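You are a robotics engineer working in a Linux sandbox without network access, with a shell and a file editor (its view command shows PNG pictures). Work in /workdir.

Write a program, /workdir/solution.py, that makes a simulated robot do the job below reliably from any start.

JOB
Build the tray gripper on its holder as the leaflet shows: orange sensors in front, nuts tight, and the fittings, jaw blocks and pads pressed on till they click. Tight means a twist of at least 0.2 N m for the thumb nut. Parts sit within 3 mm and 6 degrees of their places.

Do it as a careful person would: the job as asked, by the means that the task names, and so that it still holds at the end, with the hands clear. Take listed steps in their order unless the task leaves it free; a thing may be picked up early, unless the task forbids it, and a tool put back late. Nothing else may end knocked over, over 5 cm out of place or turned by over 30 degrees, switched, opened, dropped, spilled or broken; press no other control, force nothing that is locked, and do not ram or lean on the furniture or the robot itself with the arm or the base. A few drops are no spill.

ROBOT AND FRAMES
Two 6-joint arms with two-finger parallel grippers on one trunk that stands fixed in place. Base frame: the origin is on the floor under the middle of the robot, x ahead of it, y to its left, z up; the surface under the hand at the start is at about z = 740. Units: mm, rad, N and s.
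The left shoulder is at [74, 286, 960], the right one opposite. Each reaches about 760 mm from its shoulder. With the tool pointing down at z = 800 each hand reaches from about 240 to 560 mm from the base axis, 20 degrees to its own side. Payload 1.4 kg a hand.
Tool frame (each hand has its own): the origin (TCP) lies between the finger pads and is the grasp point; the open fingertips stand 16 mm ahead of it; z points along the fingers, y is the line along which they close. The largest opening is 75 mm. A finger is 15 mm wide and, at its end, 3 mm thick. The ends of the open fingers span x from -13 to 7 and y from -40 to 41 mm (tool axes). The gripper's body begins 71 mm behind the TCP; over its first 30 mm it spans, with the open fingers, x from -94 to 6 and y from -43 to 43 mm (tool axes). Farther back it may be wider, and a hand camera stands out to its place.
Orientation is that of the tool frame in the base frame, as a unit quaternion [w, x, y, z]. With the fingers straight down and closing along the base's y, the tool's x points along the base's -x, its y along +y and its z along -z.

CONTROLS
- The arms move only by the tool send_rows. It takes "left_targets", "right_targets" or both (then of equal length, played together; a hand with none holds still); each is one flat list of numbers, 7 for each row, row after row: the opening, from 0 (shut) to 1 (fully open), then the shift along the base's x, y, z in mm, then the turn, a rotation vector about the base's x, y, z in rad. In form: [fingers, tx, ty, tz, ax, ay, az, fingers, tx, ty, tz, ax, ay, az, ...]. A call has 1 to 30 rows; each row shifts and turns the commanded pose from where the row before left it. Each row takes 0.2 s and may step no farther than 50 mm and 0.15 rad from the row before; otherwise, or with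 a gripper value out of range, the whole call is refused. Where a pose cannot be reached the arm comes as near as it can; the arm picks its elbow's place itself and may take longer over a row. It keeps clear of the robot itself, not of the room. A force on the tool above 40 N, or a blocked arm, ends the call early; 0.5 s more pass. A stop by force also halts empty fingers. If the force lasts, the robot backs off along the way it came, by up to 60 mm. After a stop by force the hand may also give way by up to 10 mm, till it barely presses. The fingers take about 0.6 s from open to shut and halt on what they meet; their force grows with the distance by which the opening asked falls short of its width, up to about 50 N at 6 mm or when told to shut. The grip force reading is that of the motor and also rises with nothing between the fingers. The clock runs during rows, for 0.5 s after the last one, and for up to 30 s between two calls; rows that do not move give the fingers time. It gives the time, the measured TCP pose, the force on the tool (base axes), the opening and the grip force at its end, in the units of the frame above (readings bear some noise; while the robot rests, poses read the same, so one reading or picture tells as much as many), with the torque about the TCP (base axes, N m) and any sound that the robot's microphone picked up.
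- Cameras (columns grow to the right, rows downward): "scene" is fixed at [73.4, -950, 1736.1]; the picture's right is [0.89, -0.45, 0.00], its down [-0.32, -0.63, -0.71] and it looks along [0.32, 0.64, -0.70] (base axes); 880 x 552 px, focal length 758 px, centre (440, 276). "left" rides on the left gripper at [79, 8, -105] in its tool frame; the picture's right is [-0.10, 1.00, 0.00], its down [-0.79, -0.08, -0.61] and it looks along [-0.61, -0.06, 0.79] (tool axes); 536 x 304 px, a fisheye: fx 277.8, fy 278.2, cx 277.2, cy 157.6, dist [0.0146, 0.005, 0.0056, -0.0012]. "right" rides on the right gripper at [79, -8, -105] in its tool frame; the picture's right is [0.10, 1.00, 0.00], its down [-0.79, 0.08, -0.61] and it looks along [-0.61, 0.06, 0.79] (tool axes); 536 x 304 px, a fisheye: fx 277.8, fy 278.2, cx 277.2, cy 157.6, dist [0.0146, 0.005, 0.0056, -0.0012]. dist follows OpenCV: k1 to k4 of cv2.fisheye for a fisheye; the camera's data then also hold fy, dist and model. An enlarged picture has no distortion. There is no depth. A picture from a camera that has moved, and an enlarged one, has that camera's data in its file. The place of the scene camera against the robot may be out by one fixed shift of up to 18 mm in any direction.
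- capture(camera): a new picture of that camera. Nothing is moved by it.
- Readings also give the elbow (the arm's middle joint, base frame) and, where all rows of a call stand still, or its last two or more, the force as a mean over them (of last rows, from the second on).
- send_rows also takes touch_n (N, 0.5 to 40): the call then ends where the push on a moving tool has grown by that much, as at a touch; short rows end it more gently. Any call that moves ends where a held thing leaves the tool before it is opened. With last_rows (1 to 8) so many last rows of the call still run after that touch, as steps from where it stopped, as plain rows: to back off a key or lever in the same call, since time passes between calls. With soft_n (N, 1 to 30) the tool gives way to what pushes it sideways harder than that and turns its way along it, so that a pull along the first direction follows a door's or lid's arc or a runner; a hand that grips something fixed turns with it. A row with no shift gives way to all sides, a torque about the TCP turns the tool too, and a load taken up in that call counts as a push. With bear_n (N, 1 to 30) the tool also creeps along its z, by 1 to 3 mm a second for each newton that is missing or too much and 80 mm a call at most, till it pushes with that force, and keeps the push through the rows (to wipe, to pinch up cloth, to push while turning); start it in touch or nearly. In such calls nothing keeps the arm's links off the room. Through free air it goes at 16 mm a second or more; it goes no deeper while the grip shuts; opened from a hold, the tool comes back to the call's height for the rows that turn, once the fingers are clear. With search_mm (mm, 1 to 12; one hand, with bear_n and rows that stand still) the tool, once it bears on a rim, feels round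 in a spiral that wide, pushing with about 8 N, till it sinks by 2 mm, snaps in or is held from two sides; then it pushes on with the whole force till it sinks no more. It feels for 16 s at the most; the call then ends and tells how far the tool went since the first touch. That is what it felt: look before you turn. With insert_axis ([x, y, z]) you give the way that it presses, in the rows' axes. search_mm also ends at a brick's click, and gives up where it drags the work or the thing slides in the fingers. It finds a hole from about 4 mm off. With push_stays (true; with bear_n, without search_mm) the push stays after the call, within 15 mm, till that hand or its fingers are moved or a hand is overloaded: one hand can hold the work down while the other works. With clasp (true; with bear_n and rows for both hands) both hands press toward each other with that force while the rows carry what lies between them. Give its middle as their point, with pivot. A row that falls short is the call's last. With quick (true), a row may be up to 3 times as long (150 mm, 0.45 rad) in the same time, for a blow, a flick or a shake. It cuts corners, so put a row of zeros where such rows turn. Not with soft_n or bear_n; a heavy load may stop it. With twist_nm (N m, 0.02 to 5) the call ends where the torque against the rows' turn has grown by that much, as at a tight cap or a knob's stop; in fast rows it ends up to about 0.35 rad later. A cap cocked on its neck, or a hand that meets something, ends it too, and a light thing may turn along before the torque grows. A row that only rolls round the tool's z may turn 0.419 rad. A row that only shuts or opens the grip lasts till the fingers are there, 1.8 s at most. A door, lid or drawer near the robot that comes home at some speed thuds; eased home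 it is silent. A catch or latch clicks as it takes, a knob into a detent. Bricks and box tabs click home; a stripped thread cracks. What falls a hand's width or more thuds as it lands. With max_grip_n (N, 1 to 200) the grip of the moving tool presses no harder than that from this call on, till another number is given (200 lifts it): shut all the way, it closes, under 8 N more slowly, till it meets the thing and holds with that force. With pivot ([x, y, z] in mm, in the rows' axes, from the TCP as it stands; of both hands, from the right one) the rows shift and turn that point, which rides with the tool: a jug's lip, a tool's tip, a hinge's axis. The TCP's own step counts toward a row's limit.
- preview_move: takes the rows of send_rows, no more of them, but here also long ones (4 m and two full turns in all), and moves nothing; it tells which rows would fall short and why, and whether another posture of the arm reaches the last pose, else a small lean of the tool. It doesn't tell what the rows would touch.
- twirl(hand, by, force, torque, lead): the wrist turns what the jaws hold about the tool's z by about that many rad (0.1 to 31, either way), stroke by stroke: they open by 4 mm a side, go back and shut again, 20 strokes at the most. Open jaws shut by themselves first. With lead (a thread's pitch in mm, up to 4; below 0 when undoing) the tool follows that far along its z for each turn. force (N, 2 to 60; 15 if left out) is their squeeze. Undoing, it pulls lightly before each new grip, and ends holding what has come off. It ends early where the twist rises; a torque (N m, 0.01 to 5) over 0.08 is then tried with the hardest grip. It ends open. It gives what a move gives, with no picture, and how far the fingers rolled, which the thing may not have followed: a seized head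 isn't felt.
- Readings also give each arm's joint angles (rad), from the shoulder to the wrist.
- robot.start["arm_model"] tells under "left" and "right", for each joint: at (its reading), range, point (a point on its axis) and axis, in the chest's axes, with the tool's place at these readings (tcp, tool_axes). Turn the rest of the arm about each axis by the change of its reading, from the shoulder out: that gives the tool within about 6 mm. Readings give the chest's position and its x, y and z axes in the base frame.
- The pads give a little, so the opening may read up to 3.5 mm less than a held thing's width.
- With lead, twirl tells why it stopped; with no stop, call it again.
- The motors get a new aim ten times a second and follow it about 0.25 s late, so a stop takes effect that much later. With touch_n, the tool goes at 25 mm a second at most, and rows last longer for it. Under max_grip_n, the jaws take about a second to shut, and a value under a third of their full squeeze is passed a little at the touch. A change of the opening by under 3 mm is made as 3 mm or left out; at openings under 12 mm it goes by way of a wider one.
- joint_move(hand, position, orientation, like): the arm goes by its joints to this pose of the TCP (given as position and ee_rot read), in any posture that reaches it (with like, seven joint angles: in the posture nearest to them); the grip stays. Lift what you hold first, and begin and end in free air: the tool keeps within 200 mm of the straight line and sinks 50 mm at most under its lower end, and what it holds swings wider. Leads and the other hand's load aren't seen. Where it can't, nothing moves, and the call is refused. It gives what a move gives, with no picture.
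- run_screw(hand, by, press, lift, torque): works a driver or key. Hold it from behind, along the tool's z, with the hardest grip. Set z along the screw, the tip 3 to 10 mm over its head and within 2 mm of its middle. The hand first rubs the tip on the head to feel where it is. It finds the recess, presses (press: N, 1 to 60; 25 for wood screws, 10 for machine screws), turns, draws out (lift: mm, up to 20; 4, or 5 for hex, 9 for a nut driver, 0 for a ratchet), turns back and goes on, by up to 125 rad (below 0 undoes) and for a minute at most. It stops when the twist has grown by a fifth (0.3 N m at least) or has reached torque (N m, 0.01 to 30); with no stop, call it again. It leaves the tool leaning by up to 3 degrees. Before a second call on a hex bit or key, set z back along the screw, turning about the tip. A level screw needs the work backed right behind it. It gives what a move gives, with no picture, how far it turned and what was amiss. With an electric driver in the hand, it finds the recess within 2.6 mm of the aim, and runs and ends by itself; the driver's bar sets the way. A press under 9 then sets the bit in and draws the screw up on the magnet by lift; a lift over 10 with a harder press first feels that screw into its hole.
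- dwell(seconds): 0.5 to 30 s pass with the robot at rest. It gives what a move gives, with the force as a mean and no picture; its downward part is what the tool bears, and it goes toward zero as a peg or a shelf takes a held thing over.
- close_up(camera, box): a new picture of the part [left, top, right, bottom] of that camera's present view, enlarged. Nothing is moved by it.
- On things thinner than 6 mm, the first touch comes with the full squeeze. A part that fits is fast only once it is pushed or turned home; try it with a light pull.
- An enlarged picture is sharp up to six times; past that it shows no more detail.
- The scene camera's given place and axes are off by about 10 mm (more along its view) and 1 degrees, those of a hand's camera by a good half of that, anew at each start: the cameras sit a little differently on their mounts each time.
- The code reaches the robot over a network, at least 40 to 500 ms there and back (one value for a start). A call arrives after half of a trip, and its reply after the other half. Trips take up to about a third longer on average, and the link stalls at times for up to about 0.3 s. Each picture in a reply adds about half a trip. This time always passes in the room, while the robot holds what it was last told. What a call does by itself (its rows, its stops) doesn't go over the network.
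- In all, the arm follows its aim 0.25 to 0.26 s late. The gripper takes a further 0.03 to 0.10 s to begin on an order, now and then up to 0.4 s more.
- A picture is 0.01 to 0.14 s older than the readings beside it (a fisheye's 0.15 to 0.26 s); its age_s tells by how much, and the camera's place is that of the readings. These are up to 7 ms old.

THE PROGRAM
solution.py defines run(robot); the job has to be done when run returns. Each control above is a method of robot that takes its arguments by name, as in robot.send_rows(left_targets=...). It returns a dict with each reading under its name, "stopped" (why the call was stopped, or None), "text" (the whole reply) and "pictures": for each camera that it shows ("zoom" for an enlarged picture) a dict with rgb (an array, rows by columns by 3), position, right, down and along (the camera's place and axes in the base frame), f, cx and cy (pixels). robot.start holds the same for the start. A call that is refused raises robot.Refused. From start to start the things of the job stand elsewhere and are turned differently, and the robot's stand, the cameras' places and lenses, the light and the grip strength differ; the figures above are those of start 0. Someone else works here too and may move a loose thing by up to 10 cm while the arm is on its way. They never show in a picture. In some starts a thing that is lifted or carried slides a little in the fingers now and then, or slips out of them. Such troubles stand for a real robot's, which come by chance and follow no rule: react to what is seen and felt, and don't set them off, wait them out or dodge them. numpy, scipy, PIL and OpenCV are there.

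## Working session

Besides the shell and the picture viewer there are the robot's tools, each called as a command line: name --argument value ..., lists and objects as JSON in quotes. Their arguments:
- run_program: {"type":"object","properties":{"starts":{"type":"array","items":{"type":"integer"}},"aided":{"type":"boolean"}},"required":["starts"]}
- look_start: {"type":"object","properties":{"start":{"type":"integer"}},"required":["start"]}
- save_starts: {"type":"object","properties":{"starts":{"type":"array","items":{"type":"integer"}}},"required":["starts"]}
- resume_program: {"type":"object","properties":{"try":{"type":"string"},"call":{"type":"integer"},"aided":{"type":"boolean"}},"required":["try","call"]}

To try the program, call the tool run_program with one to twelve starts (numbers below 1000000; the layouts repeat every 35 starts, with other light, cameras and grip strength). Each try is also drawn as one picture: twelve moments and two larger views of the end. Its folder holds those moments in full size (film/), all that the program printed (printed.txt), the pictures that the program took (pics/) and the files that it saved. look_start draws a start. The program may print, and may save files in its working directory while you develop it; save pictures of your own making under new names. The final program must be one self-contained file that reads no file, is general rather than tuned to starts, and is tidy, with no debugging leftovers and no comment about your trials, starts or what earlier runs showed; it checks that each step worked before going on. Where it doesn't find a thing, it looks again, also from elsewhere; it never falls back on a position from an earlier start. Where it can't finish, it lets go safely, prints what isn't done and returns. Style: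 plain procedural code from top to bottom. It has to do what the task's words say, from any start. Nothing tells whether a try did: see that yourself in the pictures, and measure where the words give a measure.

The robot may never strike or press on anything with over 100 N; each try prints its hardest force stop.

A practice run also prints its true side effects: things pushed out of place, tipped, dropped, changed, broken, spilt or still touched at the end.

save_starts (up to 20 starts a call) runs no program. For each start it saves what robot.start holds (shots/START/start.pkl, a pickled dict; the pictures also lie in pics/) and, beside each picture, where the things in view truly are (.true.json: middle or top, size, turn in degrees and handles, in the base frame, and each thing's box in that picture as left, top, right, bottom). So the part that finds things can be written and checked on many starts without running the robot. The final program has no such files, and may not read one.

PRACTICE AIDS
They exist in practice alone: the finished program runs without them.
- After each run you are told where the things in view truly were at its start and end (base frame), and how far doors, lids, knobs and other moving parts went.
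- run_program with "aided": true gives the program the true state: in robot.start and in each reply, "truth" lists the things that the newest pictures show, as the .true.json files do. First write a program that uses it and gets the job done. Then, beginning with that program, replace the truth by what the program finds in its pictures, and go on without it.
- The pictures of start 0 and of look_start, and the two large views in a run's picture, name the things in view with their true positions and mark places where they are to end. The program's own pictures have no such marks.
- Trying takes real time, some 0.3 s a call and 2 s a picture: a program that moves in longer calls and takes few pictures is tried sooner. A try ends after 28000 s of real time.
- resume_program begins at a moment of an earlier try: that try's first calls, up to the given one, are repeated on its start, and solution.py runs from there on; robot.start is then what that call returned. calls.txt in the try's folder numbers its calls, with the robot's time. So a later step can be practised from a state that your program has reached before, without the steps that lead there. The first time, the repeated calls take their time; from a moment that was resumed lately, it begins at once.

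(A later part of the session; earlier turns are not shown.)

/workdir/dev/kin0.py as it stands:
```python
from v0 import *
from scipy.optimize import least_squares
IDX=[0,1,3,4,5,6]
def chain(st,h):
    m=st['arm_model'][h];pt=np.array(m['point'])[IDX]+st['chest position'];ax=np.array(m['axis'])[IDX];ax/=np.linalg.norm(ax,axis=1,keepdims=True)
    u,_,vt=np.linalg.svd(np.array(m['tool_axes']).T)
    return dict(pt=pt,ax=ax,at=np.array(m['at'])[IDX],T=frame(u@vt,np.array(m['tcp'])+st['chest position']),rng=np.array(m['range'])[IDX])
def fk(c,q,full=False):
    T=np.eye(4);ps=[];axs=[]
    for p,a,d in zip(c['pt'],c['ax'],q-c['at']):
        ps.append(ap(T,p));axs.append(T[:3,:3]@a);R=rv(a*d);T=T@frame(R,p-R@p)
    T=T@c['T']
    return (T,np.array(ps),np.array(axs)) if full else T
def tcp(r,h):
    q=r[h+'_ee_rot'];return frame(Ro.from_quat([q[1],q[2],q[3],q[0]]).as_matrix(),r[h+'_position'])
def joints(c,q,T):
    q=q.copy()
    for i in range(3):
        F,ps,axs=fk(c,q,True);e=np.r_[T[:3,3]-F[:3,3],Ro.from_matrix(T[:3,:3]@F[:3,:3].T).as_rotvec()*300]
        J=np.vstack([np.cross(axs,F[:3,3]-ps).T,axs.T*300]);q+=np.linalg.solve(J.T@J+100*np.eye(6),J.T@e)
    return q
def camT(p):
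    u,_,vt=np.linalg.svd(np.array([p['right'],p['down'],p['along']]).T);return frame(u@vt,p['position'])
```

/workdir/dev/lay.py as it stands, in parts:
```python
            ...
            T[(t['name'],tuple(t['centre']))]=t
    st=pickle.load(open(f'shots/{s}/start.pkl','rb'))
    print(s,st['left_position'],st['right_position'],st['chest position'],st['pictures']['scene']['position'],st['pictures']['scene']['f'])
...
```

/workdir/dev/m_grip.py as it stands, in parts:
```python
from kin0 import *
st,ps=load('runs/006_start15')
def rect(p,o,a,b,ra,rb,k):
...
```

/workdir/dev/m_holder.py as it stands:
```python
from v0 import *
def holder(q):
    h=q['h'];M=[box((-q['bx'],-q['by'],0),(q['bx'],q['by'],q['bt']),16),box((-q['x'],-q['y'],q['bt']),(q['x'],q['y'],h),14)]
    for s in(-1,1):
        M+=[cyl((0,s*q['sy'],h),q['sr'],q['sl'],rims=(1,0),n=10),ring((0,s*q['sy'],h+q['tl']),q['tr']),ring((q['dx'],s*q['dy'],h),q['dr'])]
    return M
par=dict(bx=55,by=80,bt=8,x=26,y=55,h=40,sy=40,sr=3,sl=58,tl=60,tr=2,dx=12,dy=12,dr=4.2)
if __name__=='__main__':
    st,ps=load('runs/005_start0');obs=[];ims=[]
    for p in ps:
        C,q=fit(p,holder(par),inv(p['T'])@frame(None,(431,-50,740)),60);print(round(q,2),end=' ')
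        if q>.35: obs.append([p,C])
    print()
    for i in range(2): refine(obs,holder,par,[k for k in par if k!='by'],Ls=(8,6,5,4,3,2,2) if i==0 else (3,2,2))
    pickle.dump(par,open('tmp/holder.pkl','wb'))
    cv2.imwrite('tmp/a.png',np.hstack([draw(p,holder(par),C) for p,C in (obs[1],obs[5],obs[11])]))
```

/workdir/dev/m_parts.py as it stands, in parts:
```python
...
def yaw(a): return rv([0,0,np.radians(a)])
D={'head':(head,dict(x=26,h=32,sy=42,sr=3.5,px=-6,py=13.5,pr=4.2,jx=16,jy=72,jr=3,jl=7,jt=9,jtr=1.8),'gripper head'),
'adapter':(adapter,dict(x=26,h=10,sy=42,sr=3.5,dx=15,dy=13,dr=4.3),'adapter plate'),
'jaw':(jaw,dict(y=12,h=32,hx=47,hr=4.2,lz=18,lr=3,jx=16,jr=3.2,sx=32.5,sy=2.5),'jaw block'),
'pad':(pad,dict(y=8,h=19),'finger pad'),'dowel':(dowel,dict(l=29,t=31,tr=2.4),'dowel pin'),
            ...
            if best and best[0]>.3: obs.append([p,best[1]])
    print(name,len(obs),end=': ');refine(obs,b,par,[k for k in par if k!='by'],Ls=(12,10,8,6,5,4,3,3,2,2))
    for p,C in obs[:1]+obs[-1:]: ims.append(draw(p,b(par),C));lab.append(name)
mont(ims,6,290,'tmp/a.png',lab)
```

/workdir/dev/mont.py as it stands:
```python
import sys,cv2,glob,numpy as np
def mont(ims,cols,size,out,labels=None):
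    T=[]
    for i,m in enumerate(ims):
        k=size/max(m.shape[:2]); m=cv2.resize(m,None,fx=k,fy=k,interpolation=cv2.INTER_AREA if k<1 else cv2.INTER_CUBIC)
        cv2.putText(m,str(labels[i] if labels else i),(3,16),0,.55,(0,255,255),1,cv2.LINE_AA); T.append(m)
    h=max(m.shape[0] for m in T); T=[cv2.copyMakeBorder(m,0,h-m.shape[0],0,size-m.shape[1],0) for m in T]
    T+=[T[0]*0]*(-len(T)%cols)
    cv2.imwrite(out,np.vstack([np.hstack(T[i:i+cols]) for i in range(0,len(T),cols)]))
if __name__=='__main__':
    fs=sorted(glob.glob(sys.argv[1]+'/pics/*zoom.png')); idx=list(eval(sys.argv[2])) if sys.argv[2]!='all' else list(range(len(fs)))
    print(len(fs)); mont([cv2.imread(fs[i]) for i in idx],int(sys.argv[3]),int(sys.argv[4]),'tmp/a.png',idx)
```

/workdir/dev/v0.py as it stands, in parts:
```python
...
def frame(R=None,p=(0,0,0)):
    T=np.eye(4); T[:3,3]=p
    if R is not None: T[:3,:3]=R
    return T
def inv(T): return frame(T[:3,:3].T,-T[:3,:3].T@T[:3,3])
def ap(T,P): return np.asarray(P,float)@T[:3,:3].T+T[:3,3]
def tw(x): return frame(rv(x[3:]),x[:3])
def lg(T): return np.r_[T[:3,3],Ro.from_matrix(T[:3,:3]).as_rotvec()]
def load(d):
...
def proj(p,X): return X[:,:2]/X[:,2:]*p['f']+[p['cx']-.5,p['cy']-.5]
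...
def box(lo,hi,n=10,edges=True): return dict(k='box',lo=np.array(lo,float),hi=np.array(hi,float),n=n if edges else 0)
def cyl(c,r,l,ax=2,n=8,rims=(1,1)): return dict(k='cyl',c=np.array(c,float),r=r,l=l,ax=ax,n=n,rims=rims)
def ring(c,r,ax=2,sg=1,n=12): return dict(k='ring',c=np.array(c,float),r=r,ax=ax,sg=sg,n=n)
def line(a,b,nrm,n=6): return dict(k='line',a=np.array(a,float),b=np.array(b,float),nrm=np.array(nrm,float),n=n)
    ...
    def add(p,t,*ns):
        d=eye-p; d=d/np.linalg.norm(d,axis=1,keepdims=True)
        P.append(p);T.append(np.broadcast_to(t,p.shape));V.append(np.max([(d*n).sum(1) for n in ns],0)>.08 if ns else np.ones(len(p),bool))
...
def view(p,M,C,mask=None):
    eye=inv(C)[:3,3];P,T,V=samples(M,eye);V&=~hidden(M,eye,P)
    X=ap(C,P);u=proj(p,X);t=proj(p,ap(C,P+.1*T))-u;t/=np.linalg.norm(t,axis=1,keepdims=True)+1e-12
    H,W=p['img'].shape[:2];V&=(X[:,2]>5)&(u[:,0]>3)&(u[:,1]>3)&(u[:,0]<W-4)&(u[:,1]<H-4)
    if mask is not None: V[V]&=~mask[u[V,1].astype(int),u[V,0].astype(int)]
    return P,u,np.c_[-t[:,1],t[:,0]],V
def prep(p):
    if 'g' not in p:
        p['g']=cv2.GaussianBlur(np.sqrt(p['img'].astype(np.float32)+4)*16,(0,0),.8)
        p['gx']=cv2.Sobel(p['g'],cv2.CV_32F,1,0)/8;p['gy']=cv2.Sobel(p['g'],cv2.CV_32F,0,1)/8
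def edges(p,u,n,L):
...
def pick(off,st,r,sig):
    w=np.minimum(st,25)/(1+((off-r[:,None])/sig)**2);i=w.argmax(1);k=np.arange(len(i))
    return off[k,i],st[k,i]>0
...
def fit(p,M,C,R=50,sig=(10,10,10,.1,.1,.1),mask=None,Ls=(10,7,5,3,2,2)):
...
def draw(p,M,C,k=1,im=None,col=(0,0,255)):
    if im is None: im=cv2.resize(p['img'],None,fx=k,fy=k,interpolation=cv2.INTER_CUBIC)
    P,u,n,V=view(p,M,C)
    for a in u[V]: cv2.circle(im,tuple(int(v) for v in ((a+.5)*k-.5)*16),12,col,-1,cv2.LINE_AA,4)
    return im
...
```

View /workdir/tmp/a.png

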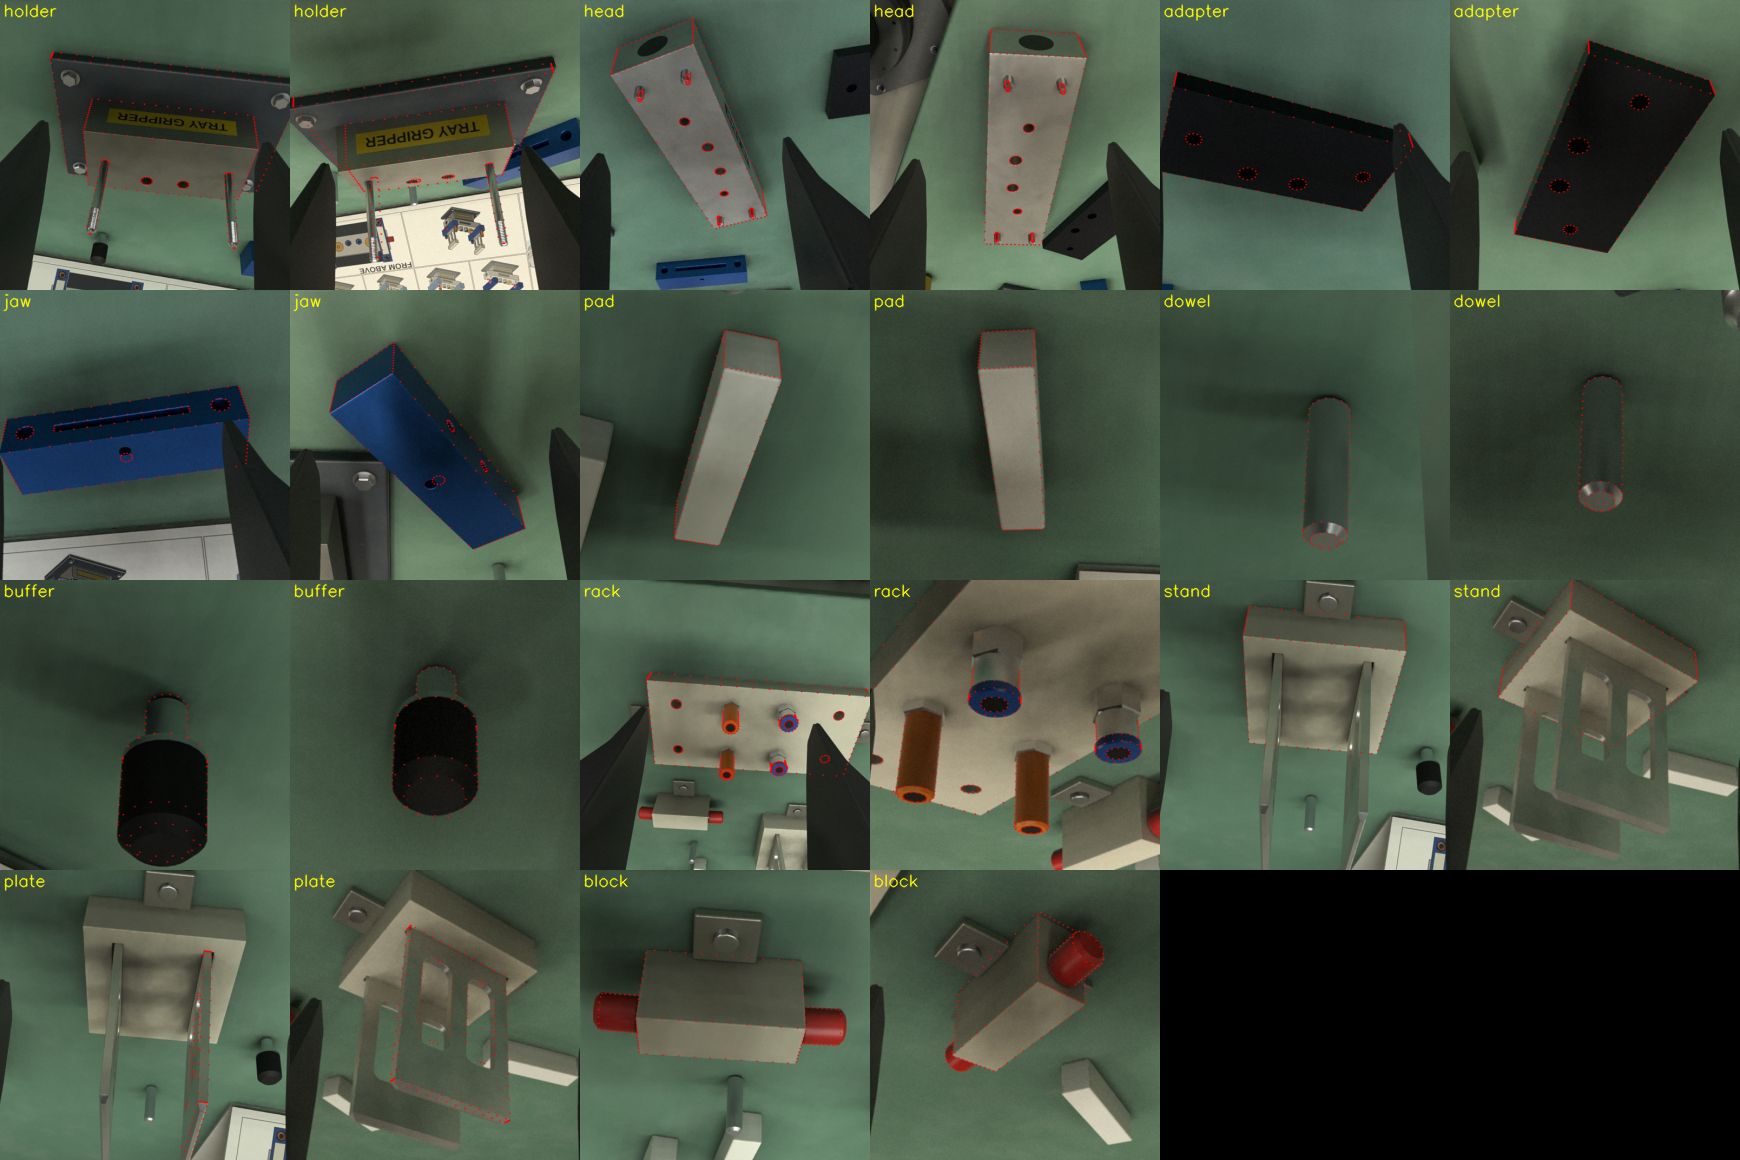

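```bash
cd /workdir; sed -i 's/jx=16,jy=72,jr=3,jl=7,jt=9,jtr=1.8/jx=15.5,jy=74.5,jr=3,jl=7.5,jt=8.8,jtr=1.8/; s/lz=18,lr=3/lz=21.5,lr=3/' dev/m_parts.py; sed -i 's/Ls=(12,10,8,6,5,4,3,3,2,2))/Ls=(6,5,5,4,4,3,3,2,2))/; s/^mont(ims,6,290/mont(ims,4,440/' dev/m_parts.py; python3 dev/m_parts.py head jaw 2>&1 | grep -v Warn
cat > dev/m_kin2.py <<'E'
from kin0 import *
from m_holder import holder
np.set_printoptions(precision=2,suppress=True,linewidth=200)
par=dict(bx=54.8,by=79.8,bt=7.8,x=27,y=55,h=40,sy=42,sr=2.9,sl=55,tl=57,tr=2,dx=15,dy=13,dr=4.2)
def rackm(): return [box((-44,-96,0),(44,96,18),14)]+[ring((s*24,t*72,18),4.35) for s in(-1,1) for t in(-1,1)]+[cyl((s*24,-24,24),6.3,27,rims=(0,1)) for s in(-1,1)]
out={}
for run,H in(('runs/005_start0',(431,-50,740)),('runs/006_start3',(431,50,740)),('runs/006_start12',(431,0,740))):
    st,ps=load(run)
    for h in('right','left'):
        c=chain(st,h);X=inv(fk(c,c['at']))@camT(st['pictures'][h]);D=[]
        for p in ps:
            if p['cam']!=h: continue
            p['mask']=cv2.dilate(cv2.morphologyEx((cv2.blur(p['img'],(5,5)).max(2)<42).astype(np.uint8),cv2.MORPH_OPEN,np.ones((25,25))),np.ones((9,9)))>0
            for k,(M,O) in enumerate(((holder(par),H),(rackm(),np.add(H,(-106,-280,0))))):
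                C=inv(p['T'])@frame(None,O);Y=ap(C,[[0,0,20]])
                if Y[0,2]<0 or np.abs(proj(p,Y)[0]-268).max()>110 or Y[0,2]>330 or p['f']/Y[0,2]>3.5: continue
                C,ql=fit(p,M,C,70,mask=p['mask']);C,ql=fit(p,M,C,0,mask=p['mask'])
                q0=np.array(p['r'][h+'_joint angles'])[IDX];q=joints(c,q0,p['T']@inv(X))
                if ql>.75 and q[3]<1.52: D.append((q,C,k,np.r_[p['r'].get(h+'_mean force',p['r'][h+'_force']),p['r'][h+'_torque']]))
        out[run,h]=(c,X,H,D);print(run,h,len(D))
pickle.dump(out,open('tmp/kin.pkl','wb'))
E
python3 dev/m_kin2.py
cat > dev/m_kin3.py <<'E'
from kin0 import *
np.set_printoptions(precision=2,suppress=True,linewidth=200)
out=pickle.load(open('tmp/kin.pkl','rb'))
def tau(c,q):
    T,ps,axs=fk(c,q,True);W=ap(T,[-43.7,0,-166])
    ms=[((ps[1]+ps[2])/2,1.4,2),((ps[2]+ps[3])/2,1.,3),(ps[3],.45,4),(ps[4],.4,5),(ap(T,[-40,0,-100]),.9,6)]
    return np.array([sum(m*9.81e-3*axs[j]@np.cross(p-ps[j],[0,0,-1]) for p,m,l in ms if l>j) for j in range(6)])
for (run,h),(c,X,H,D) in out.items():
    if len(D)<9: continue
    ts=np.array([tau(c,d[0]) for d in D]);qs=np.array([d[0] for d in D]);dr=np.clip(np.vstack([qs[:1]*0,np.diff(qs,axis=0)])/.01,-1,1)
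    for mode in('off','off+k','off+k+sgn','off+k+sgn+dir'):
        def res(x):
            r=[]
            for (q,C,k,w),t,di in zip(D,ts,dr):
                dq=x[:6]+('k' in mode)*x[6:12]*t+('sgn' in mode)*x[12:18]*np.tanh(t/.05)+('dir' in mode)*x[18:24]*di
                O=frame(None,np.add(H,(-106*k,-280*k,0))+[x[30+2*k],x[31+2*k],0])
                e=lg(inv(O)@fk(c,q+np.radians(dq))@X@tw(np.r_[x[24:27],np.radians(x[27:30])])@C)
                r+=[*e[:3]/.5,*np.degrees(e[3:])/.15]
            return np.r_[r,x[:6]/2,x[6:12]/[1,.15,.15,.5,.5,.5],x[12:24]/.5,x[24:27]/5,x[27:30]/.7,x[30:]/1]
        s=least_squares(res,np.zeros(34));x=s.x;r=s.fun[:6*len(D)].reshape(-1,6)*[.5,.5,.5,.15,.15,.15]
        print(run[-8:],h,mode,'rms',r.std(0))
    print('   off',x[:6],'k',x[6:12],'sgn',x[12:18],'dir',x[18:24],'mount',x[24:30])
E
python3 dev/m_kin3.py
```

```text
head 6: x=26.03(0.02) h=31.75(0.07) sy=42.01(0.03) sr=3.36(0.02) px=-6.02(0.03) py=14.01(0.03) pr=4.12(0.02) jx=15.03(0.02) jy=75.02(0.02) jr=2.86(0.01) jl=7.50(15.81) jt=9.20(0.05) jtr=1.85(0.03) | in 0.82
jaw 6: y=11.88(0.02) h=31.96(0.03) hx=47.16(0.04) hr=4.35(0.03) lz=21.93(0.04) lr=2.73(0.02) jx=16.07(0.06) jr=3.24(0.04) sx=32.60(0.05) sy=2.53(0.03) | in 0.78
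runs/005_start0 right 15
runs/005_start0 left 2
runs/006_start3 right 6
runs/006_start3 left 5
runs/006_start12 right 6
runs/006_start12 left 6
5_start0 right off rms [0.45 0.73 0.52 0.18 0.22 0.13]
5_start0 right off+k rms [0.43 0.74 0.5  0.18 0.2  0.13]
5_start0 right off+k+sgn rms [0.45 0.73 0.5  0.18 0.2  0.13]
5_start0 right off+k+sgn+dir rms [0.31 0.37 0.46 0.18 0.2  0.11]
   off [-0.61 -0.17 -0.15 -0.61 -1.01 -0.09] k [ 0.    0.03  0.02  0.66 -0.03 -0.01] sgn [ 0.   -0.01 -0.01 -0.06  0.15 -0.22] dir [-0.09 -0.02  0.03 -0.02 -0.07 -0.02] mount [ 1.49  4.   -4.83  0.14 -0.27 -0.3 ]
```

View /workdir/tmp/a.png

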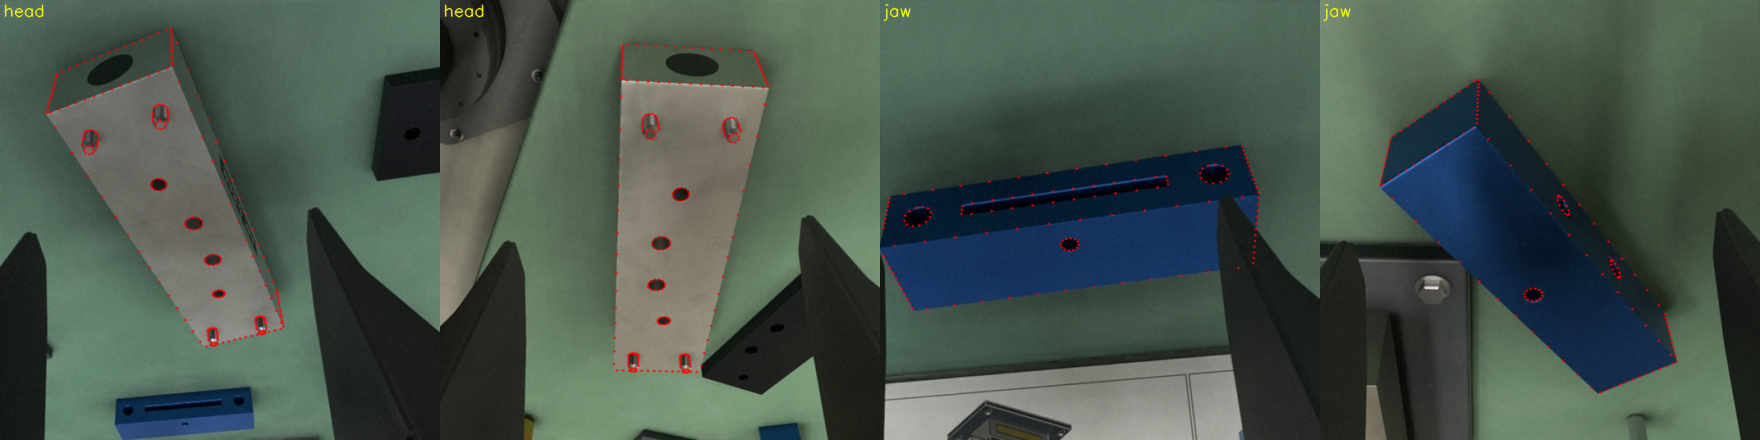

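```bash
cd /workdir; df -h . | tail -1; cat > dev/m_fing.py <<'E'
from kin0 import *
from mont import mont
st,ps=load('runs/006_start15');ps=ps[12:]
def fing(q,g):
    M=[]
    for s in(-1,1):
        o=lambda x,y,z:(x,s*(g+y),z)
        M+=[line(o(6,q['t0'],13),o(6,q['t1'],-8),(1,0,-1),10),line(o(6,q['t2'],-16),o(6,q['t3'],-45),(1,0,-1),12)]
        if g>20: M+=[line(o(-3,q['y'],16),o(3,q['y'],16),(1,0,-1),4),line(o(q['x0'],q['y'],13),o(q['x1'],q['y'],-15),(1,0,-1),12)]
    return M
q=dict(t0=2.7,t1=5.8,t2=8.3,t3=20,x0=-9,x1=-36,y=0,**{f'p{i}':0. for i in range(6)})
def C(p,q): return inv(p['T'])@tcp(p['r'],'right')@tw([q[f'p{i}']*(1 if i<3 else .01) for i in range(6)])
p=ps[0];C0,_=fit(p,fing(q,37.6),C(p,q),40,sig=(5,5,5,.01,.01,.01));x=lg(inv(C(p,q))@C0)
for i in range(6): q[f'p{i}']=x[i]*(1 if i<3 else 100)
keys=[k for k in q if k!='y']
for L in(10,8,6,4,3,3,2,2):
    A=[];b=[]
    for p in ps:
        prep(p);g=p['r']['right_finger_gap']/2;P,u,n,V=view(p,fing(q,g),C(p,q));off,s_=edges(p,u[V],n[V],L);r,ok=pick(off,s_,np.zeros(V.sum()),L);w=ok/(1+(r/(L/3))**2)
        K=[]
        for k in keys:
            q2=dict(q);q2[k]+=.01;K.append(((view(p,fing(q2,g),C(p,q2))[1]-u)*n).sum(1)[V]/.01)
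        A.append(np.array(K).T*w[:,None]);b.append(r*w)
    A=np.vstack(A);b=np.concatenate(b);W=np.diag([1. if k in('p3','p4','p5') else .01 for k in keys])
    d=np.linalg.solve(A.T@A+W,A.T@b-W@[q[k]*(k in('p3','p4','p5')) for k in keys])
    for k,v in zip(keys,d): q[k]+=v
print({k:round(float(v),2) for k,v in q.items()},b.std(),[p['r']['right_finger_gap'] for p in ps])
mont([draw(p,fing(q,p['r']['right_finger_gap']/2),C(p,q)) for p in ps],4,400,'tmp/a.png')
# leaflet and shelf, from the scene camera of start 0 corrected on the holder
st,ps=load('runs/005_start0');c=st['pictures']['scene'];T=camT(c)
def ray(u,f,cx,cy): return T[:3,:3]@[(u[0]-cx)/f,(u[1]-cy)/f,1]
rs=[ray(u,1443.4,135.4,363.6) for u in[[350,20],[657,260],[457,537],[209,271]]];o=T[:3,3]
B=[o+r*(741-o[2])/r[2] for r in rs[2:]]
t=np.linalg.lstsq(np.c_[rs[1],-rs[0]],B[0]-B[1],rcond=None)[0];print('bottom',np.round(B),'top',np.round(o+rs[1]*t[0]),np.round(o+rs[0]*t[1]))
from m_holder import holder
for s,us in((3,[(1417-880,675-552),(1470-880,982-552),(1701-880,987-552),(1475-880,1018-552)]),(9,[(1293-880,440),(1122-880,500),(1293-880,464)]),(0,[(325,508),(330,533)])):
    c=pickle.load(open(f'shots/{s}/start.pkl','rb'))['pictures']['scene'];T=camT(c);o=T[:3,3]
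    for u in us:
        r=ray(u,c['f'],c['cx'],c['cy']);print(s,u,[np.round(o+r*(z-o[2])/r[2])[:2].tolist() for z in(840,860,880,900)])
E
python3 dev/m_fing.py
```

```text
/dev/vda        252G  1.6G   80G   2% /
{'t0': 2.74, 't1': 6.31, 't2': 8.58, 't3': 20.46, 'x0': -9.88, 'x1': -30.63, 'y': 0.0, 'p0': 4.29, 'p1': 8.87, 'p2': 5.83, 'p3': -0.91, 'p4': -0.88, 'p5': -1.29} 0.2253419961002068 [74.8, 44.9, 22.8, 0.0]
bottom [[ 682. -367.  741.]
 [ 659.   42.  741.]] top [ 830. -360.  997.] [808.  49. 997.]
3 (537, 123) [[173.0, -459.0], [178.0, -410.0], [183.0, -362.0], [188.0, -313.0]]
3 (590, 430) [[170.0, 421.0], [175.0, 438.0], [180.0, 456.0], [185.0, 473.0]]
3 (821, 435) [[-86.0, 413.0], [-72.0, 430.0], [-57.0, 448.0], [-43.0, 465.0]]
3 (595, 466) [[171.0, 470.0], [176.0, 485.0], [181.0, 501.0], [186.0, 516.0]]
9 (413, 440) [[166.0, -395.0], [161.0, -406.0], [157.0, -418.0], [152.0, -430.0]]
9 (242, 500) [[-71.0, -383.0], [-70.0, -395.0], [-69.0, -407.0], [-69.0, -419.0]]
9 (413, 464) [[151.0, -429.0], [147.0, -440.0], [142.0, -451.0], [138.0, -462.0]]
0 (325, 508) [[159.0, -450.0], [158.0, -461.0], [156.0, -473.0], [154.0, -484.0]]
0 (330, 533) [[153.0, -485.0], [151.0, -495.0], [150.0, -506.0], [148.0, -516.0]]
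```

View /workdir/tmp/a.png

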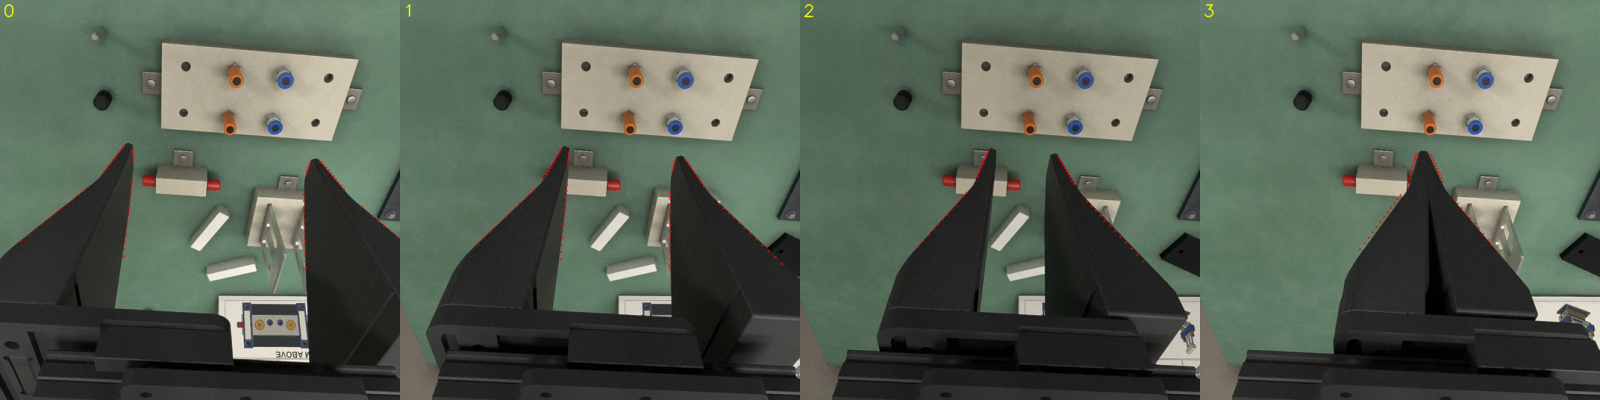

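```bash
cd /workdir; ls; ls dev runs; wc -l dev/*.py solution.py
```

```text
dev
pics
runs
shots
solution.py
start0
tmp
dev:
exp1.py
exp2.py
exp_base.py
ik0.py
kin0.py
lay.py
leaf.py
m_fing.py
m_grip.py
m_holder.py
m_kin.py
m_kin2.py
m_kin3.py
m_parts.py
mont.py
v0.py

runs:
002_start0
003_start0
004_start0
005_start0
005_start5
006_start12
006_start15
006_start3
   14 dev/exp1.py
   27 dev/exp2.py
   48 dev/exp_base.py
   24 dev/ik0.py
   23 dev/kin0.py
   13 dev/lay.py
   19 dev/leaf.py
   39 dev/m_fing.py
   15 dev/m_grip.py
   16 dev/m_holder.py
   21 dev/m_kin.py
   21 dev/m_kin2.py
   22 dev/m_kin3.py
   75 dev/m_parts.py
   12 dev/mont.py
  137 dev/v0.py
   99 solution.py
  625 total
```

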